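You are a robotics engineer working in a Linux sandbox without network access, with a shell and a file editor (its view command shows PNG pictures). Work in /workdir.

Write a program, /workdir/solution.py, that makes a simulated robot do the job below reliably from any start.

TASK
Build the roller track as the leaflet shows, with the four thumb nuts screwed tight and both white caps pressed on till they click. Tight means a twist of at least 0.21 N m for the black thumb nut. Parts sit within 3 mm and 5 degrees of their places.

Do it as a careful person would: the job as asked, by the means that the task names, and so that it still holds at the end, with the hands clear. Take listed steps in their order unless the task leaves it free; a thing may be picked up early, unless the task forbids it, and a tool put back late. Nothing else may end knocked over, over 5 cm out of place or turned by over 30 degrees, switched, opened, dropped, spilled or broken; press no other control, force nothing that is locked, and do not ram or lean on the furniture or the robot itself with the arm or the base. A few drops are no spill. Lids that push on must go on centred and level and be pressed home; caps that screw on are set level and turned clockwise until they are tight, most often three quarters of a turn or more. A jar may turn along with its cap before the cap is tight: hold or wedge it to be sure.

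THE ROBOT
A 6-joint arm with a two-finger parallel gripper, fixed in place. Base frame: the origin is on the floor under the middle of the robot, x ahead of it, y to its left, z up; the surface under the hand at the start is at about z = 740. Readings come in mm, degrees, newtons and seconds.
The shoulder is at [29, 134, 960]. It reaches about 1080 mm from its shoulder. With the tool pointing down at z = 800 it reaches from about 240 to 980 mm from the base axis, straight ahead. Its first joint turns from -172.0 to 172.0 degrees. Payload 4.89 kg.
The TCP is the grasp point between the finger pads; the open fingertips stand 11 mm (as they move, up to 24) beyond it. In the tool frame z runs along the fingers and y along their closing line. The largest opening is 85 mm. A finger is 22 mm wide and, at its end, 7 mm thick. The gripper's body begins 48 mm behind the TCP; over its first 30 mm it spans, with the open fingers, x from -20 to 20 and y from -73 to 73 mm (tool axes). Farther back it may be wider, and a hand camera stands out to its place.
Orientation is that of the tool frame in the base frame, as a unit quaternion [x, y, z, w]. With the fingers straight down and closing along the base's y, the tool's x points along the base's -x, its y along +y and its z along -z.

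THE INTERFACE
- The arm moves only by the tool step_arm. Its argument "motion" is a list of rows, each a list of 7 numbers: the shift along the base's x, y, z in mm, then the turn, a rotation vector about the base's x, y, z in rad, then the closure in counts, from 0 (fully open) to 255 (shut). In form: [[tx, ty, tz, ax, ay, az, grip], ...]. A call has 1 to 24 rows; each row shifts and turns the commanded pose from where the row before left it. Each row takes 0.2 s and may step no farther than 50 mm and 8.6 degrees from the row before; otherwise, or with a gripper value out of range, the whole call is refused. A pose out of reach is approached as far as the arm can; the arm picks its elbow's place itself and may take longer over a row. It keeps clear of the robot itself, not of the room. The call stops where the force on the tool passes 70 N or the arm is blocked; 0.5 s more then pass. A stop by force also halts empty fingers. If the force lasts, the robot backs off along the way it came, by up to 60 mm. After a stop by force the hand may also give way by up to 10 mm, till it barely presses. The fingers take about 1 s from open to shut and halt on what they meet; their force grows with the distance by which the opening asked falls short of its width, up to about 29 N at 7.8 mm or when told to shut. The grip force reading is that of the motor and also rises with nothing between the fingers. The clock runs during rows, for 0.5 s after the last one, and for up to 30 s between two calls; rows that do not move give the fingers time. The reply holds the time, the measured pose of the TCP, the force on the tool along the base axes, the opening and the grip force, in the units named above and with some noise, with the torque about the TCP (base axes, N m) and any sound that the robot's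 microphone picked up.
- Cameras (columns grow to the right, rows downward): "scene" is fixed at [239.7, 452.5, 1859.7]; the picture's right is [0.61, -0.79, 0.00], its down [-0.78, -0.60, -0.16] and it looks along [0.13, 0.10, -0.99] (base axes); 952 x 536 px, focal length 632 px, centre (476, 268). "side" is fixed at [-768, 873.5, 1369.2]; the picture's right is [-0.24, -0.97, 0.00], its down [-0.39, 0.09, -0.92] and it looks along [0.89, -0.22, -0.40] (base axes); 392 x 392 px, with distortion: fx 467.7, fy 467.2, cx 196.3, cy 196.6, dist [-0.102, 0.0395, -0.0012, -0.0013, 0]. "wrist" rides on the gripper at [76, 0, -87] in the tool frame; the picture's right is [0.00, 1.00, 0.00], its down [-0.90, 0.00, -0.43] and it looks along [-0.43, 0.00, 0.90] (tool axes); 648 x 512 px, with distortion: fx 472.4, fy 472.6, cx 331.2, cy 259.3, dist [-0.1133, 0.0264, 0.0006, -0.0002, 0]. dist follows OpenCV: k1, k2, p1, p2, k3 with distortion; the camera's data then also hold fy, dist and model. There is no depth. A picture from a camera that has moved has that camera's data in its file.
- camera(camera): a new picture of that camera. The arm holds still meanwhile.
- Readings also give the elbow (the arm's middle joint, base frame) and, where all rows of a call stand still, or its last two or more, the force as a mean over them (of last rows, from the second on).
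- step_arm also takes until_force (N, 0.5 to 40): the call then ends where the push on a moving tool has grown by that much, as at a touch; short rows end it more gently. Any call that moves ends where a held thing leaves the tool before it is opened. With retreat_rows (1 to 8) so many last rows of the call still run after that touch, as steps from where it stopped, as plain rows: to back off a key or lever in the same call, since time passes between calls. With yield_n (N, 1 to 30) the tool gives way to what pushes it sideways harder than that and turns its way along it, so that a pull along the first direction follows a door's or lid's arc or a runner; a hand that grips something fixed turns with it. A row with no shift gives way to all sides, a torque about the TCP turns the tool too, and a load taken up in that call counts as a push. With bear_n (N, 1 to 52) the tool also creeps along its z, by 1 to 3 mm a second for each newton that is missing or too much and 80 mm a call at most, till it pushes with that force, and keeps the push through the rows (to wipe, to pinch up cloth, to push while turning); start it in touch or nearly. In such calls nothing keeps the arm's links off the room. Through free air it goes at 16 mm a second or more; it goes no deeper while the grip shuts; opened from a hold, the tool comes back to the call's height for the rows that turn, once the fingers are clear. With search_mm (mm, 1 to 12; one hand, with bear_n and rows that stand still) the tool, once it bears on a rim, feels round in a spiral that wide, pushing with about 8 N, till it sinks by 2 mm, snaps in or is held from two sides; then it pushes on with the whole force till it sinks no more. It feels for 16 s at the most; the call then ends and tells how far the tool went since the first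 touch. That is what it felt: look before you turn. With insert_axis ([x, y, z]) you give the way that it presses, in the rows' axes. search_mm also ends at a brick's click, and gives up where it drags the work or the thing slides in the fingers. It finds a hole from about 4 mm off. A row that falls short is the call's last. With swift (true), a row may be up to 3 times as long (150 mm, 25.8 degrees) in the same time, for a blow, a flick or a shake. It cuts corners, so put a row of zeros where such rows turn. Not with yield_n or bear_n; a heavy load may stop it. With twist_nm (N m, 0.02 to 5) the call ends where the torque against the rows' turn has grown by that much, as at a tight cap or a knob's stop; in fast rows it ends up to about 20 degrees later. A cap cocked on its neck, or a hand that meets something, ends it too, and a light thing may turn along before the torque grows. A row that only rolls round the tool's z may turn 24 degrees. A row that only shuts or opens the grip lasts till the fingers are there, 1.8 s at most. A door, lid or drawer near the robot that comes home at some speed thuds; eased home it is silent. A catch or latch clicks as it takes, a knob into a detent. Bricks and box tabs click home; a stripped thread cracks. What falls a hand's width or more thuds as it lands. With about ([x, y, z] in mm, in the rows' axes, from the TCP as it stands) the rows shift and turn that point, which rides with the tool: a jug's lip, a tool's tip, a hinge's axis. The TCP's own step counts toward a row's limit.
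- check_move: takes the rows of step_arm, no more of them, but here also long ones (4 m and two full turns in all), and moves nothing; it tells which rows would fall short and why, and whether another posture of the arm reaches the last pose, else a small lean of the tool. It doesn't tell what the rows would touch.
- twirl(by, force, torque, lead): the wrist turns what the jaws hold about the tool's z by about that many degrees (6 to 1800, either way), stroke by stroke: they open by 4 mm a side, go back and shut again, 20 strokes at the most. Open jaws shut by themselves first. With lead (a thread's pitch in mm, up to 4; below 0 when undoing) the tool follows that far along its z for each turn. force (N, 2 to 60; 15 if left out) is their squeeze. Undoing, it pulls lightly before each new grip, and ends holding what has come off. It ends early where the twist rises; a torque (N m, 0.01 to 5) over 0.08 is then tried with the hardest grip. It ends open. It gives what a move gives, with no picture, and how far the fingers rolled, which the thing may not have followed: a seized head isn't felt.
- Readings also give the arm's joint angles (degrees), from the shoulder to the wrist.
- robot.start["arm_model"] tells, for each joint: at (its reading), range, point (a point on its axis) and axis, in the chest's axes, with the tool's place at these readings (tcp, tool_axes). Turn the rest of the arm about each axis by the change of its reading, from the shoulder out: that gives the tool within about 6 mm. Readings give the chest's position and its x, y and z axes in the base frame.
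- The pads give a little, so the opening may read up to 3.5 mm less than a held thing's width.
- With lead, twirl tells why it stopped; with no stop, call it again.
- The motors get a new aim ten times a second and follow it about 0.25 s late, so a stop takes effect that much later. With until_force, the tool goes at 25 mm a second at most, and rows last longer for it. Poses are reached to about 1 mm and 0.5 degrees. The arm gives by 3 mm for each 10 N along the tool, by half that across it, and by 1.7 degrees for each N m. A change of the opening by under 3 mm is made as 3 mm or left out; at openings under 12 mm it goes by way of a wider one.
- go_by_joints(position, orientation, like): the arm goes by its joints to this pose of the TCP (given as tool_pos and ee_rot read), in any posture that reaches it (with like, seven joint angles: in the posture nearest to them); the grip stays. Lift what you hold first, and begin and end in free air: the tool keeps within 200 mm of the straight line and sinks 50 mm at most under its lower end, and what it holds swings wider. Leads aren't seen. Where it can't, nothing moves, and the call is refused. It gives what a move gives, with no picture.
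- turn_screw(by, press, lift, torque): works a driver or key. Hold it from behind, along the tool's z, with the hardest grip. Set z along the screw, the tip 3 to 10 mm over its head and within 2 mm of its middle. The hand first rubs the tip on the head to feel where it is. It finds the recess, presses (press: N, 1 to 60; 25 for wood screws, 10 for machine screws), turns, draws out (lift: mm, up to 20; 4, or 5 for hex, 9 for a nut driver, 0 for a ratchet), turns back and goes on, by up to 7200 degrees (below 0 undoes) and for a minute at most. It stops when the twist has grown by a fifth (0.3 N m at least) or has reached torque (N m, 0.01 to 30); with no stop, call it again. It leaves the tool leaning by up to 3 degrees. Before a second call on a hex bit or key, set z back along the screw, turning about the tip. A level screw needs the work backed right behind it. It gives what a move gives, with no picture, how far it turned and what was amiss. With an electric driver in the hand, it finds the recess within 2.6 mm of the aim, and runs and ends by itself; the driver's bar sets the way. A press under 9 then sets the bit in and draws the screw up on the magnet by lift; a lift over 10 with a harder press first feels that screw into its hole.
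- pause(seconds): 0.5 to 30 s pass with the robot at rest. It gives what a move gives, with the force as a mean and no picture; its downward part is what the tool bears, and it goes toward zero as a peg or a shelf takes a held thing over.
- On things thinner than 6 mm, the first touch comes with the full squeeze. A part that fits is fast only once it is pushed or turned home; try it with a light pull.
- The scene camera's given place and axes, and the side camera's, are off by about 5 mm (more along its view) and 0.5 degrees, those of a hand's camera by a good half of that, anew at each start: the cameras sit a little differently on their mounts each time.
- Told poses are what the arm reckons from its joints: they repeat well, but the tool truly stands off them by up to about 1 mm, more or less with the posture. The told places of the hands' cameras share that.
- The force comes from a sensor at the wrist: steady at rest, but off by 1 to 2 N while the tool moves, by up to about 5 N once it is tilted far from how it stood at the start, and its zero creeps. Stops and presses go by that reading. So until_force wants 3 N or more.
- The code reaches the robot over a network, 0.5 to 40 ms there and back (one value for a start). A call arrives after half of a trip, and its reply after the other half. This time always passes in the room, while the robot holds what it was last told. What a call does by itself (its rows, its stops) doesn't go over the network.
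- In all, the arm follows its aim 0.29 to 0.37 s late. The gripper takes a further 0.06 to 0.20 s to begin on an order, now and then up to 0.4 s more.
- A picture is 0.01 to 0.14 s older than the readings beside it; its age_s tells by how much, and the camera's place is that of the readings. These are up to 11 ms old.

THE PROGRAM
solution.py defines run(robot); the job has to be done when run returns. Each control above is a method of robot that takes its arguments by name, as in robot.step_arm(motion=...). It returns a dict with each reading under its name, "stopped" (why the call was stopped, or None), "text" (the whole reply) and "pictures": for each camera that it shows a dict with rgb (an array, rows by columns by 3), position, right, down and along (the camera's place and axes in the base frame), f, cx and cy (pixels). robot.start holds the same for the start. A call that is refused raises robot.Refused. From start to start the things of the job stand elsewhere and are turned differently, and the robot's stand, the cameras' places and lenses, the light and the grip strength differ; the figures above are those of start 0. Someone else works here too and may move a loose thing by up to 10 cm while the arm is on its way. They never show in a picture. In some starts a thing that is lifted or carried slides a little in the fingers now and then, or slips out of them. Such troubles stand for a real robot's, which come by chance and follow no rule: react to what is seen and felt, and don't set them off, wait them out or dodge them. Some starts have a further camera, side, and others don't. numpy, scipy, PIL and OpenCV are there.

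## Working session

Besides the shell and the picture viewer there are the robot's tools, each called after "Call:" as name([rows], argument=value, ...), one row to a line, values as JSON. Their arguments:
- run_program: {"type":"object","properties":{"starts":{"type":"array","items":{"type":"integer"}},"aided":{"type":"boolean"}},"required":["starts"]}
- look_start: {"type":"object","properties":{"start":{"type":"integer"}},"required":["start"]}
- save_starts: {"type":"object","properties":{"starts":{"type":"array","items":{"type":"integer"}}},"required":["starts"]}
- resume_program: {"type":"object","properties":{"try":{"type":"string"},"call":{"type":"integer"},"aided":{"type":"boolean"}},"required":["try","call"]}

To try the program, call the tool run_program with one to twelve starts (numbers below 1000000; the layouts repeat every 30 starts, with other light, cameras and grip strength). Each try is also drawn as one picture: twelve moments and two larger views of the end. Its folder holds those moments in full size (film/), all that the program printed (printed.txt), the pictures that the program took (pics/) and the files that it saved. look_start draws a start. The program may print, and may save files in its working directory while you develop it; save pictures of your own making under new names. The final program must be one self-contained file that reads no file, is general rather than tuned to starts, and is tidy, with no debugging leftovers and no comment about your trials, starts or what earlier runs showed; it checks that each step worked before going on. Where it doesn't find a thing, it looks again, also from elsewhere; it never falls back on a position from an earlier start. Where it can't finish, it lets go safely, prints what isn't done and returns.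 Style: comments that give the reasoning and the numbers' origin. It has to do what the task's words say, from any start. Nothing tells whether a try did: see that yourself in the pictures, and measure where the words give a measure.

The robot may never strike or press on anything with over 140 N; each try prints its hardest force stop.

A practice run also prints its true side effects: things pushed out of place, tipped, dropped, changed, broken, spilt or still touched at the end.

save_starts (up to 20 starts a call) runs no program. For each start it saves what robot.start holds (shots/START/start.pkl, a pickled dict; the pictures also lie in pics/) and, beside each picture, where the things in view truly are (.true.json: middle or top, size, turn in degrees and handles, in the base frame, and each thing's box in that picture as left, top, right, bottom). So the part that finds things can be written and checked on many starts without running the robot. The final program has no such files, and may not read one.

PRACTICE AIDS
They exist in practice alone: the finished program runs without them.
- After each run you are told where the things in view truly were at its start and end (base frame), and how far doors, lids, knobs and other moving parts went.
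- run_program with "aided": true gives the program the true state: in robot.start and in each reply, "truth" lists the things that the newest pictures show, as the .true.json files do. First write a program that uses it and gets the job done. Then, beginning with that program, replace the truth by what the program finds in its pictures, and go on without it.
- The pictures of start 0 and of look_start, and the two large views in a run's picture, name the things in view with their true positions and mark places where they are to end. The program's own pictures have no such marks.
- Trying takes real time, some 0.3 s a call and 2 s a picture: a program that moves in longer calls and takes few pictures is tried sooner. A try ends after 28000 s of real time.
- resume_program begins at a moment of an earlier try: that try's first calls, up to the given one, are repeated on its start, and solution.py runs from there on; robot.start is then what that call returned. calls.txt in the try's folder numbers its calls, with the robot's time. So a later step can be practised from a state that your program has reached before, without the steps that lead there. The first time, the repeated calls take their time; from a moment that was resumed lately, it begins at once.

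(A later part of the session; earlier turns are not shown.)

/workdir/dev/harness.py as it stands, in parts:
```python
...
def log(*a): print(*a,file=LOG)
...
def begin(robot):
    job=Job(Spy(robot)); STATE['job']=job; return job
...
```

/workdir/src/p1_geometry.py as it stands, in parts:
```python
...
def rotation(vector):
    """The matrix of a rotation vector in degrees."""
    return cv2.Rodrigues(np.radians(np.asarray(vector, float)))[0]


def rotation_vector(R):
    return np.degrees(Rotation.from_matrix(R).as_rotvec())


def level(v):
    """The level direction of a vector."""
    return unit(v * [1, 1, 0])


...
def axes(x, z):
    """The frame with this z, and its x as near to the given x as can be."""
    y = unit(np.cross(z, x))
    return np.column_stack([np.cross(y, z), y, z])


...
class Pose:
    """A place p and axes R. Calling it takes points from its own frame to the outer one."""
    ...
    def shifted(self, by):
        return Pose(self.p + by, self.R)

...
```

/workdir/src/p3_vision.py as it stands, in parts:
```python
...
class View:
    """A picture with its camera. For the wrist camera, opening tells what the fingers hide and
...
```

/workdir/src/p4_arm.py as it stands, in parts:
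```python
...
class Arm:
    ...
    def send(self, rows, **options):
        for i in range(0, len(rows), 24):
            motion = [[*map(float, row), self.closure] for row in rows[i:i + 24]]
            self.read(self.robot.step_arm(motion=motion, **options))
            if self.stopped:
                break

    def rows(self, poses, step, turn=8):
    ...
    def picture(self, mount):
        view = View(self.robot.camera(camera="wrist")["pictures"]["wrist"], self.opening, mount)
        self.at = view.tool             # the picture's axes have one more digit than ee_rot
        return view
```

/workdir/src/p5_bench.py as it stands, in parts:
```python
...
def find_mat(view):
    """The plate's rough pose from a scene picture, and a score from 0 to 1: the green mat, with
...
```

View /tmp/a.png

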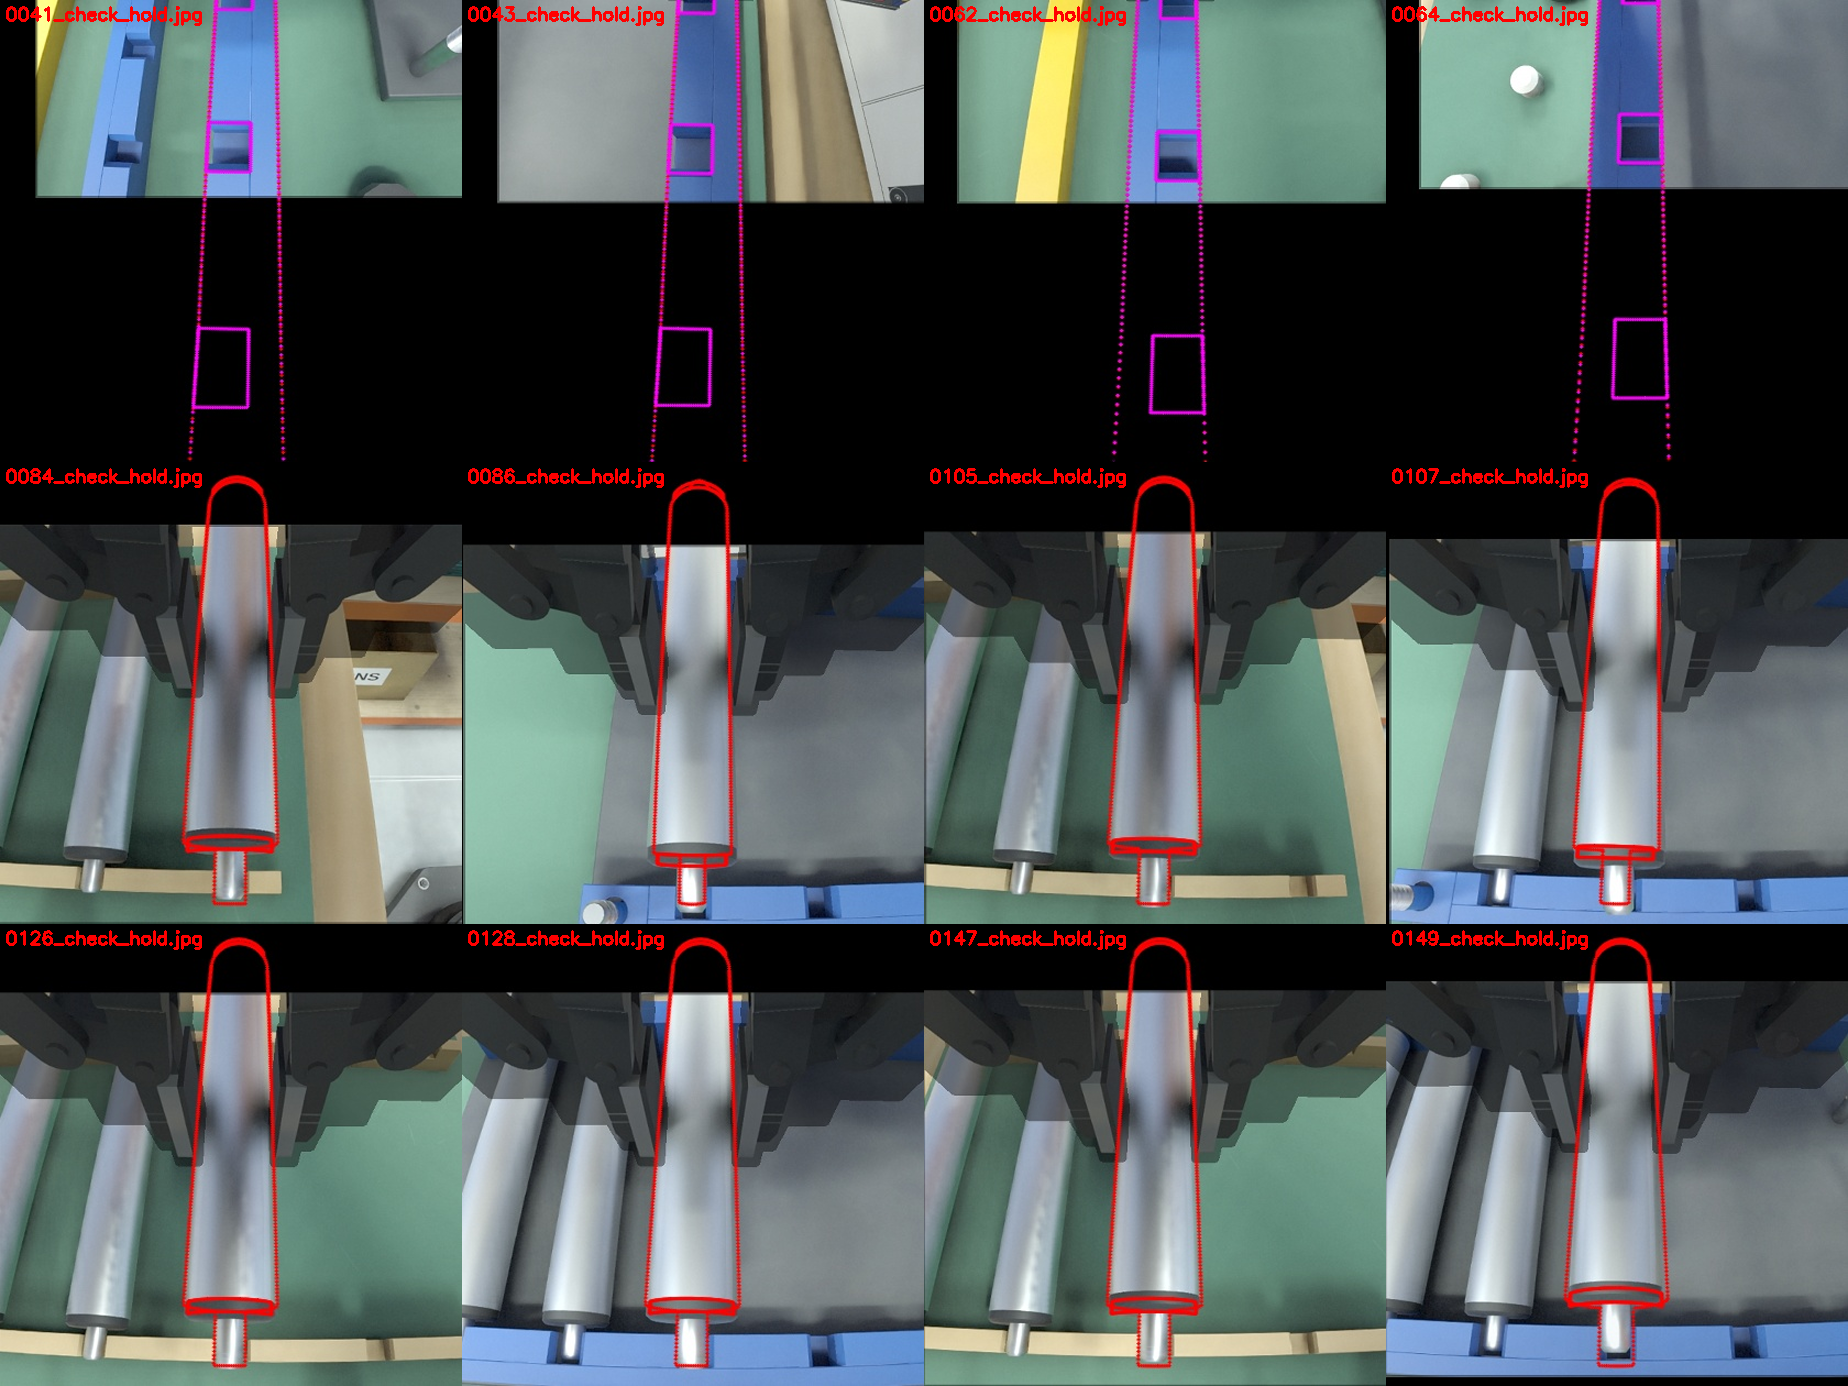

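```bash
cd /workdir; ./L 8 | grep -m1 stopped; cat > solution.py <<'E'
import sys; sys.path.insert(0,'/workdir/dev')
from harness import *
def run(robot):
    job=begin(robot); arm=job.arm; rng=np.random.default_rng(1)
    job.plate,_=find_mat(View(robot.start['pictures']['scene']))
    aim=arm.at
    def go(pose,step,still=0,**o):
        nonlocal aim
        arm.at=aim; arm.send(arm.rows([pose],step)+[np.zeros(6)]*still,**o); aim=pose
    def err():
        v=arm.picture(Pose()); return np.r_[v.tool.p-aim.p,rotation_vector(v.tool.R@aim.R.T)]
    E={k:[] for k in 'ABCDE'}
    for i in range(10):
        p=job.plate([rng.uniform(-150,150),rng.uniform(-100,50),160]); R=axes(-rotation(Z*rng.uniform(-90,90))@level(p),-Z)
        go(Pose(p,R),45,1); E['A'].append(err())
        go(aim.shifted(-10*Z),4,until_force=5); E['B'].append(err())
        go(aim.shifted(-8*Z),1); E['C'].append(err())
        go(aim.shifted(-20*Z),10); E['D'].append(err())
        go(aim.shifted(-10*Z),2,2); E['E'].append(err())
    for k,v in E.items(): log('RES',k,np.mean(v,0),np.std(v,0)); 
    for i in range(10): log('SEQ',*[E[k][i][[0,1,2,5]] for k in E])
E
```

```text
   #26 t42 17 {'until_force': 4} at [  0.6 -50.2  22.5] F [-0.4 -0.   1.1] T [-0.04 -0.06  0.  ] op 0.0 stopped in row 16: the force on the tool changed by as much as was asked; the commanded pose now lies on the row's line, as far along as the tool got stopped in row 16: the force on the tool changed by as much as was asked; the commanded pose now lies on the row's line, as far along as the tool got/workdir/runs/008_start8
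```

Call:
run_program(starts=[8])

```text
start 8: the program ran to its end; ended at 95 s after 100 calls; force stops 0; side effects: none; picture: runs/009_start8/film.png
truly, at the start (base frame, mm): notched rail middle [271.0, 653.0, 764.0], turned -135.0 degrees; guide bar middle [197.0, 734.0, 760.0], turned 45.0 degrees; notched rail middle [232.0, 692.0, 764.0], turned 45.0 degrees; guide bar middle [132.0, 774.0, 760.0], turned -122.0 degrees; track roller middle [545.0, 185.0, 766.0], turned 45.0 degrees; track roller middle [584.0, 223.0, 766.0], turned 45.0 degrees; track roller middle [623.0, 262.0, 766.0], turned 45.0 degrees; track roller middle [662.0, 301.0, 766.0], turned 45.0 degrees; track roller middle [701.0, 340.0, 766.0], turned 45.0 degrees; track roller middle [740.0, 379.0, 766.0], turned 45.0 degrees; end stop middle [470.0, 351.0, 775.0], turned -146.0 degrees; black thumb nut middle [458.0, 286.0, 760.0], turned 36.0 degrees; black thumb nut middle [245.0, 545.0, 760.0], turned -92.0 degrees; black thumb nut middle [297.0, 433.0, 760.0], turned 156.0 degrees; black thumb nut middle [345.0, 468.0, 760.0], turned 165.0 degrees; pin cap middle [405.0, 347.0, 760.0], turned 131.0 degrees
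truly, at the end (base frame, mm): notched rail middle [271.0, 653.0, 764.0], turned -135.0 degrees; guide bar middle [197.0, 734.0, 760.0], turned 45.0 degrees; notched rail middle [232.0, 692.0, 764.0], turned 45.0 degrees; guide bar middle [132.0, 774.0, 760.0], turned -122.0 degrees; track roller middle [545.0, 185.0, 766.0], turned 45.0 degrees; track roller middle [584.0, 223.0, 766.0], turned 45.0 degrees; track roller middle [623.0, 262.0, 766.0], turned 45.0 degrees; track roller middle [662.0, 301.0, 766.0], turned 45.0 degrees; track roller middle [701.0, 340.0, 766.0], turned 45.0 degrees; track roller middle [740.0, 379.0, 766.0], turned 45.0 degrees; end stop middle [470.0, 351.0, 775.0], turned -146.0 degrees; black thumb nut middle [458.0, 286.0, 760.0], turned 36.0 degrees; black thumb nut middle [245.0, 545.0, 760.0], turned -92.0 degrees; black thumb nut middle [297.0, 433.0, 760.0], turned 156.0 degrees; black thumb nut middle [345.0, 468.0, 760.0], turned 165.0 degrees; pin cap middle [405.0, 347.0, 760.0], turned 131.0 degrees
```

```bash
cd /workdir; ./L 8 | grep 'RES\|SEQ'
```

```text
RES A [ 0.88 -0.21 -0.87  0.06 -0.02 -0.2 ] [0.41 0.44 0.91 0.12 0.14 0.15]
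RES B [ 0.98 -0.22 -0.51  0.07 -0.02 -0.24] [0.32 0.41 0.95 0.1  0.15 0.14]
RES C [ 1.   -0.28 -0.9   0.06 -0.01 -0.23] [0.34 0.38 1.02 0.11 0.15 0.14]
RES D [ 1.03 -0.11 -0.8   0.06 -0.02 -0.23] [0.35 0.32 0.95 0.11 0.15 0.15]
RES E [ 1.04 -0.19 -0.87  0.07 -0.02 -0.23] [0.3  0.36 0.81 0.11 0.15 0.14]
SEQ [ 0.53  0.    0.56 -0.29] [ 0.5  -0.4   0.74 -0.35] [ 0.68 -0.42  0.73 -0.38] [ 0.46 -0.24  0.52 -0.36] [ 0.58 -0.32  0.03 -0.36]
SEQ [ 0.29 -0.71 -0.38 -0.1 ] [ 0.77 -0.82  0.58 -0.14] [ 0.68 -0.7  -0.21 -0.14] [ 0.78 -0.73  0.18 -0.14] [ 0.97 -0.81 -0.41 -0.13]
SEQ [ 0.54 -0.87  0.34 -0.27] [ 0.87 -0.7   0.34 -0.32] [ 0.93 -0.68 -0.27 -0.31] [ 1.27 -0.5   0.14 -0.33] [ 0.87 -0.67  0.06 -0.32]
SEQ [ 0.58 -0.42 -0.52 -0.23] [ 0.95 -0.13  0.18 -0.28] [ 1.04 -0.36 -0.95 -0.28] [ 0.88 -0.17 -0.04 -0.3 ] [ 1.19 -0.06 -0.53 -0.29]
SEQ [ 1.06 -0.53 -0.63 -0.04] [ 1.17 -0.4  -0.32  0.01] [ 0.67 -0.58  0.29  0.02] [ 0.83 -0.06 -0.83  0.03] [ 0.98 -0.17 -0.2   0.01]
SEQ [ 1.45 -0.53 -0.75 -0.43] [ 1.17 -0.58 -0.68 -0.44] [ 1.25 -0.63 -0.47 -0.41] [ 1.39 -0.24 -1.04 -0.42] [ 1.49 -0.54 -0.35 -0.42]
SEQ [ 0.56  0.04 -1.34  0.11] [ 0.59  0.09 -0.92  0.  ] [ 0.57  0.13 -1.77  0.01] [ 0.59  0.26 -1.04  0.03] [ 0.68  0.04 -1.86  0.03]
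SEQ [ 1.08  0.05 -1.55 -0.18] [ 0.97  0.01 -1.28 -0.24] [ 1.15 -0.11 -2.07 -0.26] [ 1.19 -0.   -1.7  -0.25] [ 0.99  0.2  -1.69 -0.24]
SEQ [ 1.5   0.54 -2.28 -0.34] [ 1.69  0.29 -1.46 -0.27] [ 1.47  0.15 -2.19 -0.28] [ 1.56  0.29 -1.58 -0.26] [ 1.57  0.07 -1.68 -0.27]
SEQ [ 1.23  0.3  -2.15 -0.22] [ 1.16  0.49 -2.32 -0.32] [ 1.58  0.4  -2.13 -0.31] [ 1.31  0.25 -2.62 -0.34] [ 1.08  0.33 -2.11 -0.32]/workdir/runs/009_start8
```

```bash
cd /workdir && ls && wc -l src/*.py dev/*.py && cat src/p1_geometry.py src/p2_kit.py
```

```text
L
dev
pics
runs
shots
solution.py
src
start0
   97 src/p1_geometry.py
  125 src/p2_kit.py
  194 src/p3_vision.py
  101 src/p4_arm.py
  315 src/p5_bench.py
  143 src/p6_handling.py
   41 src/p7_job.py
   32 dev/base.py
   11 dev/crop.py
   42 dev/geo.py
   72 dev/harness.py
   11 dev/mont.py
   24 dev/rect.py
   23 dev/util.py
  147 dev/vis.py
 1378 total
import functools
import itertools

import cv2
import numpy as np
from scipy.spatial.transform import Rotation

# ---------------------------------------------------------------------------------------------
# Geometry (mm and degrees throughout)
# ---------------------------------------------------------------------------------------------

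X, Y, Z = np.eye(3)


def unit(v):
    return v / np.maximum(np.linalg.norm(v, axis=-1, keepdims=True), 1e-12)


def rotation(vector):
    """The matrix of a rotation vector in degrees."""
    return cv2.Rodrigues(np.radians(np.asarray(vector, float)))[0]


def rotation_vector(R):
    return np.degrees(Rotation.from_matrix(R).as_rotvec())


def level(v):
    """The level direction of a vector."""
    return unit(v * [1, 1, 0])


def angle(a, b):
    return np.degrees(np.arctan2(np.linalg.norm(np.cross(a, b)), a @ b))


def swing(a, b):
    """The least rotation that takes direction a to direction b."""
    axis = np.cross(a, b)
    if np.linalg.norm(axis) < 1e-9:
        axis = np.cross(a, X if abs(a[0]) < 0.9 else Y)
    return rotation(unit(axis) * angle(a, b))


def axes(x, z):
    """The frame with this z, and its x as near to the given x as can be."""
    y = unit(np.cross(z, x))
    return np.column_stack([np.cross(y, z), y, z])


def ramp(value, low, high):
    return np.clip((value - low) / (high - low), 0, 1)


class Pose:
    """A place p and axes R. Calling it takes points from its own frame to the outer one."""

    def __init__(self, p=(0, 0, 0), R=np.eye(3)):
        self.p, self.R = np.array(p, float), np.array(R, float)

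    def __call__(self, points):
        return np.asarray(points, float) @ self.R.T + self.p

    def __matmul__(self, other):
        return Pose(self(other.p), self.R @ other.R)

    def inv(self):
        return Pose(-self.R.T @ self.p, self.R.T)

    def shifted(self, by):
        return Pose(self.p + by, self.R)

    def turned(self, R, about):
        return Pose(about + R @ (self.p - about), R @ self.R)

    def nudged(self, x):
        """Moved along (x[:3]) and turned about (x[3:]) its own axes."""
        return self @ Pose(x[:3], rotation(x[3:]))


def box(xs, ys, zs):
    return np.array(list(itertools.product(xs, ys, zs)), float)


def ring(radius, z, x=0, y=0):
    a = np.linspace(0, 2 * np.pi, 32, endpoint=False)
    return np.column_stack([x + radius * np.cos(a), y + radius * np.sin(a), np.full(32, z)])


def rectangle(xs, ys, z):
    return box(xs, ys, [z])[[0, 1, 3, 2]]


def lathe(*profile):
    """The corners of a round body about z, from (radius, z) pairs."""
    return np.vstack([ring(radius, z) for radius, z in profile])


# ---------------------------------------------------------------------------------------------
# The kit and the hand, as measured in close pictures
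# ---------------------------------------------------------------------------------------------

# The plate's frame: origin in the middle of its top, x towards the two pins, y towards the leaflet.
PLATE = (155.5, 97.5)
MAT_X, MAT_Y = (-430, 430), (-225, 115)
MAT_Z, TABLE_Z = -14, -26
PLATE_OVER_FLOOR = 766                  # the table's 740 and the 26 above
STUD_X, STUD_Y, STUD_TOP = 140, 85, 49
PIN_Y, PIN_TOP = 28, 55
NOTCHES = (-112.5, -67.5, -22.5, 22.5, 67.5, 112.5)


def turns(axis, *degrees):
    return [rotation(axis * d) for d in degrees]


def both(first, then):
    return [b @ a for a in first for b in then]


class Kind:
    """One sort of part. Its frame is at its middle, with z up as it is mounted and x lengthwise.

    band     the range of z in which the pads are to hold it; they always close along its y
    holds    the places along it at which it may be held, towards the camera's side of the hand
    lies     the rotations in which it may be found lying
    alike    the rotations that leave it the same
    axis     the axis that it is round about, if any
    hulls    the convex pieces that make its outline
    creases  closed lines on its faces, each with the face's normal; holes the same for dark patches
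    """

    def __init__(self, name, colour, count, size, band, lies, alike, holds=(0,), axis=None,
                 hulls=None, creases=(), holes=()):
        self.name, self.colour, self.count, self.half = name, colour, count, np.array(size) / 2
        self.band, self.holds, self.lies, self.alike, self.axis = band, holds, lies, alike, axis
        self.corners = box(*zip(-self.half, self.half))
        self.hulls, self.creases, self.holes = hulls or [self.corners], creases, holes
        self.points = np.vstack(self.hulls)
        self.width = size[1]


def block(name, colour, count, size, hole_x, notches=(), **more):
    x, y, z = np.array(size) / 2
    holes = [(ring(4.7, side * z, end * hole_x), side * Z) for side in (1, -1) for end in (1, -1)]
    creases = [(rectangle((-x, x), (-y, y), side * z), side * Z) for side in (1, -1)]
    creases += [(rectangle((-x, x), (-z, z), side * y)[:, [0, 2, 1]], side * Y) for side in (1, -1)]
    # A notch is 12 wide at the top and runs in by 11 from the rail's +y side.
    creases += [(rectangle((at - 6, at + 6), (y - 11, y), z), Z) for at in notches]
    return Kind(name, colour, count, size, creases=creases, holes=holes, **more)


def end_ring(end):
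    """The upper side of the black ring, 3 wide, at one end of a roller's tube."""
    arc = ring(12.5, 71 * end)[np.arange(-5, 6), ::-1]
    return np.vstack([arc, arc[::-1] + 3 * end * X]), Z


END_FOR_END = turns(Z, 0, 180)
ANY_SPIN = turns(Z, *range(0, 360, 15))
ANY_WAY_UP = turns(X, 0, 180) + both(turns(X, 45, 90), ANY_SPIN[::3])
RAIL = block("rail", "blue", 2, (304, 18, 24), STUD_X, NOTCHES, band=(-6, 12), holds=(0, 45, -45),
             lies=both(turns(X, 0, 90, -90, 180), END_FOR_END), alike=turns(Z, 0))
BAR = block("guide bar", "yellow", 2, (304, 18, 16), STUD_X, band=(-4, 8), holds=(0, 45, -45),
            lies=turns(X, 0, 90), alike=END_FOR_END)
STOP = block("end stop", "red", 1, (90, 16, 46), PIN_Y, band=(0, 23), lies=turns(X, 0, 90), alike=END_FOR_END)
NUT = Kind("thumb nut", "black", 4, (29, 29, 16), band=(-3, 8), lies=ANY_WAY_UP, alike=ANY_SPIN, axis=Z,
           hulls=[lathe((14.75, -3), (14.75, 8)), lathe((8, -8), (8, -3))],
           holes=[(ring(4.25, 8), Z), (ring(4.25, -8), -Z)])
CAP = Kind("cap", "white", 2, (16, 16, 17), band=(-8.5, 5.5), lies=ANY_WAY_UP, alike=ANY_SPIN, axis=Z,
           hulls=[lathe((8, -8.5), (8, 5.5), (5, 8.5))], holes=[(ring(4.2, -8.5), -Z)])
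# A roller is held off its middle, so that the camera sees one end of it.
ROLLER = Kind("roller", "steel", 6, (172, 25, 25), band=(-5, 5), holds=(12,), lies=turns(X, 0), axis=X,
              alike=both(END_FOR_END, turns(X, 0, *range(-30, 31, 4))), holes=[end_ring(1), end_ring(-1)],
              hulls=[lathe((12.5, -71), (12.5, 71))[:, ::-1], lathe((4, -86), (4, 86))[:, ::-1]])
KINDS = (RAIL, BAR, STOP, ROLLER, NUT, CAP)

# The wrist camera in the tool's frame, as the robot tells it.
CAMERA = Pose((76.4, 0.05, -86.7), [[0, -0.90266, -0.43036], [1, 0, 0], [0, -0.43036, 0.90266]])


def tip_length(opening):
    """How far the fingertips stand beyond the TCP: they swing on links 57 mm long."""
    return 24.5 - 57.15 + np.sqrt(57.15 ** 2 - (opening / 2 - 6.1) ** 2)


def finger_hulls(opening):
    """Pad, back, knuckle and links of both fingers, each as the corners of a sheared box."""
    h, t = opening / 2, tip_length(opening)

    def piece(width, z0, ys0, z1, ys1):
        return np.vstack([box((-width, width), ys0, [z0]), box((-width, width), ys1, [z1])])

    pieces = [piece(11, t, (h, h + 7), t - 38, (h, h + 7)),
              piece(8, t - 5, (h + 7, h + 12), t - 38, (h + 7, h + 16)),
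              piece(20, t - 36, (h + 1, h + 19), t - 52, (h + 1, h + 19)),
              piece(20, t - 46, (h + 3, h + 33), -85, (8, 52 + h / 2))]
    return [corners * [1, side, 1] for side in (1, -1) for corners in pieces]


def fill(corners, spacing):
    """Points on the skin of a sheared box, at most `spacing` apart."""
    grid = corners.reshape(2, 2, 2, 3)
    for axis in range(3):
        first, last = np.split(grid, 2, axis)
        n = int(np.linalg.norm(last - first, axis=-1).max() / spacing) + 2
        grid = np.concatenate([first + t * (last - first) for t in np.linspace(0, 1, n)], axis)
    skin = np.ones(grid.shape[:3], bool)
    skin[1:-1, 1:-1, 1:-1] = False
    return grid[skin]


@functools.lru_cache(None)
def finger_points(opening):
    # Pads and backs come near the studs, 8 thick, so their points lie closer than that.
    return np.vstack([fill(hull, 6 if i % 4 < 2 else 14) for i, hull in enumerate(finger_hulls(opening))])


# Balls (x, y, z, radius) round the gripper's body, the camera and the wrist, in the tool's frame.
HAND_BALLS = np.array([[0, 0, -115, 42], [0, 0, -150, 42], [0, 0, -190, 48], [0, 0, -242, 62],
                       [85, 0, -105, 32], [50, 0, -130, 25]], float)
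```

```bash
cd /workdir && cat src/p3_vision.py src/p4_arm.py
```

```text
# ---------------------------------------------------------------------------------------------
# Pictures
# ---------------------------------------------------------------------------------------------

class View:
    """A picture with its camera. For the wrist camera, opening tells what the fingers hide and
    mount how the camera really sits against its told place."""

    def __init__(self, picture, opening=None, mount=Pose()):
        self.rgb = picture["rgb"].astype(np.float32)
        u, _, vt = np.linalg.svd(np.column_stack([picture[k] for k in ("right", "down", "along")]))
        self.told = Pose(picture["position"], u @ vt)
        self.tool = self.told @ CAMERA.inv()
        self.f = np.array([picture["f"], picture.get("fy", picture["f"])])
        self.c = np.array([picture["cx"], picture["cy"]])
        self.dist = np.array(picture.get("dist", np.zeros(5)), float)
        self.opening = opening
        self.maps = {}
        self.set_mount(mount)

    def set_mount(self, mount, margin=4):
        self.pose = self.told @ mount
        self.free = np.zeros(self.rgb.shape[:2], np.uint8)
        self.free[3:-3, 3:-3] = 1
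        if self.opening is not None:
            self.hide([self.tool(hull) for hull in finger_hulls(self.opening)], margin)

    def hide(self, hulls, margin):
        for hull in hulls:
            outline = cv2.convexHull(self.project(hull).astype(np.int32))
            cv2.fillConvexPoly(self.free, outline, 0)
            cv2.polylines(self.free, [outline], True, 0, 2 * margin)

    def flat(self, points, pose=None):
        pose = pose or self.pose
        d = (points - pose.p) @ pose.R
        return d[..., :2] / np.maximum(d[..., 2:], 1.0)

    def project(self, points, pose=None):
        flat = self.flat(points, pose)
        x, y = flat[..., 0], flat[..., 1]
        k1, k2, p1, p2, k3 = self.dist
        r2 = np.minimum(x * x + y * y, 1.2)     # beyond the corners the lens model folds back
        g = 1 + r2 * (k1 + r2 * (k2 + r2 * k3))
        bent = [x * g + p2 * r2 + 2 * x * (p1 * y + p2 * x), y * g + p1 * r2 + 2 * y * (p1 * y + p2 * x)]
        return np.clip(np.stack(bent, -1) * self.f + self.c, -2e4, 2e4)

    def likeness(self, colour):
        """0 to 1 for each pixel. Ratios of the channels don't mind shadows; the mat, whose green
        is known, takes out the camera's cast and exposure."""
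        if colour not in self.maps:
            log = np.log(cv2.GaussianBlur(self.rgb, (0, 0), 1.0) + 4)
            light = log[..., 1]
            a, b = light - log[..., 0], log[..., 2] - light
            mat = (a > 0.3) & (b < 0) & (b > -0.45)
            if mat.mean() > 0.02:
                a, b = a - np.median(a[mat]) + 0.55, b - np.median(b[mat]) - 0.15
            light = light - (np.median(light[mat]) if mat.mean() > 0.02 else np.log(75))
            grey = ramp(np.hypot(a - 0.09, b - 0.07), 0.32, 0.18)
            self.maps = {"green": ramp(a - b, 0.3, 0.6) * ramp(a, 0.1, 0.3), "blue": ramp(b, 0.3, 0.55),
                         "yellow": ramp(-b, 0.55, 0.95), "red": ramp(-a, 0.35, 0.85),
                         "black": grey * ramp(light, 0.3, 0), "white": grey * ramp(light, -0.1, 0.35),
                         "steel": grey * ramp(light, -0.5, -0.1), "dark": -light}
        return self.maps[colour].astype(np.float32)


def sample(image, pixels):
    pixels = pixels.astype(np.float32)
    return cv2.remap(image, pixels[..., 0], pixels[..., 1], cv2.INTER_LINEAR)


def along_line(view, pose, corners, spacing=3):
    """Points about every `spacing` px round a closed line, with their pixels and outward normals."""
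    ahead = np.roll(corners, -1, 0) - corners
    px = view.project(pose(corners))
    ends = np.concatenate([[0], np.cumsum(np.linalg.norm(np.roll(px, -1, 0) - px, axis=1) + 1e-9)])
    n = int(np.clip(ends[-1] / spacing, 12, 500))
    s = (np.arange(n) + 0.5) * ends[-1] / n
    i = np.searchsorted(ends, s) - 1
    points = corners[i] + ahead[i] * ((s - ends[i]) / (ends[i + 1] - ends[i]))[:, None]
    pixels = view.project(pose(points))
    tangents = unit(view.project(pose(points + 0.1 * unit(ahead[i]))) - pixels)
    sense = np.sign(cv2.contourArea(view.flat(pose(corners)).astype(np.float32), oriented=True))
    return points, pixels, tangents[:, ::-1] * [sense, -sense]


def find_edges(view, image, pixels, normals, reach, least):
    """The strongest step within reach across each normal, to a fraction of a pixel. In a colour
    picture any step counts, in a likeness only a fall. Also tells which points could be seen and
    which had a step of at least `least`."""
    steps = np.arange(-reach - 1.5, reach + 1.6, 0.5)
    lines = pixels[:, None] + steps[None, :, None] * normals[:, None]
    sideways = (normals[:, ::-1] * [1, -1])[:, None]
    profile = sum(sample(image, lines + k * sideways) for k in (-1.2, 0, 1.2)) / 3
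    slope = profile[:, :-4] - profile[:, 4:]
    slope = np.linalg.norm(slope, axis=-1) if slope.ndim == 3 else slope
    at = steps[2:-2]
    k = np.argmax(slope[:, 1:-1] * (1 - 0.3 * (at[1:-1] / reach) ** 2), 1) + 1
    a, b, c = (slope[np.arange(len(k)), k + d] for d in (-1, 0, 1))
    offset = at[k] + 0.5 * np.clip(0.5 * (c - a) / np.maximum(2 * b - a - c, 1e-6), -1, 1)
    found = pixels + offset[:, None] * normals
    seen = (sample(view.free, np.stack([pixels, found], 1)) > 0).all(1)
    return found, seen, seen & (b > least) & (b >= 0.97 * np.maximum(a, c))


def solve(residuals, spread, scale, so_far=0):
    """The step that best clears the residuals, with Cauchy weights against false edges. spread is
    how far each unknown is expected to go in all, so_far how far it has gone."""
    n = len(spread)
    hold = np.diag(1 / np.asarray(spread, float) ** 2)
    x = np.zeros(n)
    r = residuals(x)
    J = np.column_stack([(residuals(1e-3 * e) - r) / 1e-3 for e in np.eye(n)])
    for _ in range(6):
        e = r + J @ x
        w = 1 / (1 + (e / scale) ** 2)
        x = x - np.linalg.solve(J.T @ (J * w[:, None]) + hold, J.T @ (w * e) + hold @ (x + so_far))
    return x


def visible_lines(view, kind, pose):
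    """(sort, points, pixels, normals) for each line of a part that this view should show."""
    outlines = [hull[cv2.convexHull(view.flat(pose(hull)).astype(np.float32), returnPoints=False)[:, 0]]
                for hull in kind.hulls]
    for corners in outlines:
        points, pixels, normals = along_line(view, pose, corners)
        outer = np.ones(len(points), bool)
        for other in outlines:
            if other is not corners:
                shape = view.project(pose(other)).astype(np.float32)
                outer &= [cv2.pointPolygonTest(shape, tuple(p), False) < 0 for p in pixels]
        if outer.any():
            yield "outline", points[outer], pixels[outer], normals[outer]
    eye = pose.inv()(view.pose.p)
    for sort, lines in (("crease", kind.creases), ("hole", kind.holes)):
        for corners, normal in lines:
            if unit(eye - corners.mean(0)) @ normal > 0.3:
                yield sort, *along_line(view, pose, corners, 1.5 if sort == "hole" else 3)


def match_lines(view, kind, pose, reach):
    """Where the part's lines really are. From afar only the part's colour and the dark of its
    holes tell its edges from others; close up the plain picture is sharper."""
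    for sort, points, pixels, normals in visible_lines(view, kind, pose):
        if sort == "hole":
            edges = find_edges(view, view.likeness("dark"), pixels, normals, min(reach, 6), 0.08)
        elif reach <= 3:
            edges = find_edges(view, view.rgb, pixels, normals, reach, 7)
        elif sort == "outline":
            edges = find_edges(view, view.likeness(kind.colour), pixels, normals, reach, 0.12)
        else:
            continue
        yield sort, points, pixels, normals, *edges


def fit(kind, pose, views, spread, reaches=(24, 12, 6, 4, 3, 2, 2)):
    """Draws a part's pose onto its edges in the views. spread: see solve; along and about the part's axes."""
    moved = np.zeros(6)
    for reach in reaches:
        matches = []
        for view in views:
            lines = [(points[good], found[good], normals[good])
                     for _, points, _, normals, found, _, good in match_lines(view, kind, pose, reach)]
            if lines:
                matches.append((view, *map(np.vstack, zip(*lines))))
        if not matches:
            break

        def residuals(x):
            there = pose.nudged(x)
            return np.concatenate([((view.project(there(points)) - found) * normals).sum(1)
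                                   for view, points, found, normals in matches])

        step = solve(residuals, spread, max(0.5, reach / 4), moved)
        pose, moved = pose.nudged(step), moved + step
    return pose


def judge(kind, pose, views):
    """How well the views bear a pose out, as (evidence, agreement). The evidence ranks poses: each
    point of a line adds to it if an edge is there and takes from it if not, so a pose gains nothing
    by hiding holes and notches. The agreement, from 0 to 1, tells a part from a look-alike."""
    hits = {"colour": [], "outline": [], "crease": [], "hole": []}
    for view in views:
        for sort, _, pixels, normals, found, seen, good in match_lines(view, kind, pose, 3):
            hits[sort].extend((good * np.exp(-((found - pixels) ** 2).sum(1) / 3))[seen])
            if sort == "outline":
                hits["colour"].extend(sample(view.likeness(kind.colour), (pixels - 3 * normals)[None])[0][seen])
    if len(hits["outline"]) < 20:
        return -np.inf, 0.0
    evidence = sum(np.sum(hits[sort]) - 0.4 * len(hits[sort]) for sort in ("outline", "crease", "hole"))
    return evidence, np.sqrt(np.mean(hits["colour"]) * np.mean(hits["outline"] + hits["hole"]))


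# ---------------------------------------------------------------------------------------------
# The arm
# ---------------------------------------------------------------------------------------------

class Trouble(Exception):
    """A step did not go as it should."""


class Arm:
    """Moves, always reckoned from the measured pose, and what the arm can reach."""

    # From arm_model: the wrist's middle lies 242 behind the TCP and 134 beside the plane of the
    # arm, a link of 100 joins it to the forearm, and upper arm and forearm span 817 when straight.
    HAND, SIDE, LINK = 242, 134, 100
    STRETCH = (260, 806)
    ROLL = 160                          # the last joint turns 175 either way

    def __init__(self, robot):
        self.robot = robot
        self.hub = np.add(robot.start["chest position"], robot.start["arm_model"]["point"][0])
        self.closure = 0
        self.read(robot.start)

    def read(self, reply):
        self.at = Pose(reply["tool_pos"], Rotation.from_quat(reply["ee_rot"]).as_matrix())
        self.opening = reply["opening"]
        self.force, self.torque = np.array(reply["ft_force"]), np.array(reply["ft_torque"])
        self.stopped, self.text = reply["stopped"], reply["text"]

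    def wrist(self, p, z):
        """The wrist link's direction, the forearm's end and the arm's stretch for a TCP at p along z."""
        w = p - self.HAND * z - self.hub
        heading = np.arctan2(w[1], w[0]) - np.arcsin(min(1, self.SIDE / np.hypot(w[0], w[1])))
        side = np.array([-np.sin(heading), np.cos(heading), 0])
        link = unit(np.cross(side, z))
        end = w + self.LINK * link - self.SIDE * side
        return link, self.hub + end, np.linalg.norm(end)

    def roll(self, pose):
        link = self.wrist(pose.p, pose.R[:, 2])[0]
        return np.degrees(np.arctan2(-link @ pose.R[:, 1], link @ pose.R[:, 0]))

    def with_roll(self, p, z, roll):
        return Pose(p, rotation(z * roll) @ axes(self.wrist(p, z)[0], z))

    def reaches(self, pose):
        stretch = self.wrist(pose.p, pose.R[:, 2])[2]
        return self.STRETCH[0] < stretch < self.STRETCH[1] and abs(self.roll(pose)) < self.ROLL

    def balls(self, pose, opening):
        """Middles and radii of points and balls that cover the hand and the wrist's joints."""
        link, end, _ = self.wrist(pose.p, pose.R[:, 2])
        fingers = finger_points(round(opening))
        joint = pose.p - self.HAND * pose.R[:, 2] + self.LINK * link
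        return (np.vstack([pose(fingers), pose(HAND_BALLS[:, :3]), joint, end]),
                np.concatenate([np.zeros(len(fingers)), HAND_BALLS[:, 3], [62, 62]]))

    def send(self, rows, **options):
        for i in range(0, len(rows), 24):
            motion = [[*map(float, row), self.closure] for row in rows[i:i + 24]]
            self.read(self.robot.step_arm(motion=motion, **options))
            if self.stopped:
                break

    def rows(self, poses, step, turn=8):
        rows, last = [], self.at
        for pose in poses:
            shift, twist = pose.p - last.p, rotation_vector(pose.R @ last.R.T)
            n = int(max(np.linalg.norm(shift) / step, np.linalg.norm(twist) / turn)) + 1
            rows += [np.concatenate([shift, np.radians(twist)]) / n] * n
            last = pose
        return rows

    def move(self, *poses, step=45):
        """Through free air. The last row stands still, as the arm follows its aim 0.35 s late."""
        self.send(self.rows(poses, step) + [np.zeros(6)])
        if self.stopped and np.linalg.norm(self.at.p - poses[-1].p) > 5:
            raise Trouble(f"the arm was stopped: {self.stopped}")

    def feel(self, pose, force, step=2):
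        """Towards a pose till the push has grown by `force`. Tells whether it has."""
        self.send(self.rows([pose], step), until_force=force)
        return bool(self.stopped)

    def rest(self):
        """Stands still, which gives the force as a mean."""
        self.send([np.zeros(6)] * 2)

    def grip(self, opening):
        """The opening falls evenly from 85 at count 0; asking for 0 gives the firmest hold."""
        closure = int(round(255 * (1 - opening / 85)))
        if closure != self.closure:
            self.closure = closure
            self.send([np.zeros(6)] * 2)

    def picture(self, mount):
        view = View(self.robot.camera(camera="wrist")["pictures"]["wrist"], self.opening, mount)
        self.at = view.tool             # the picture's axes have one more digit than ee_rot
        return view
```

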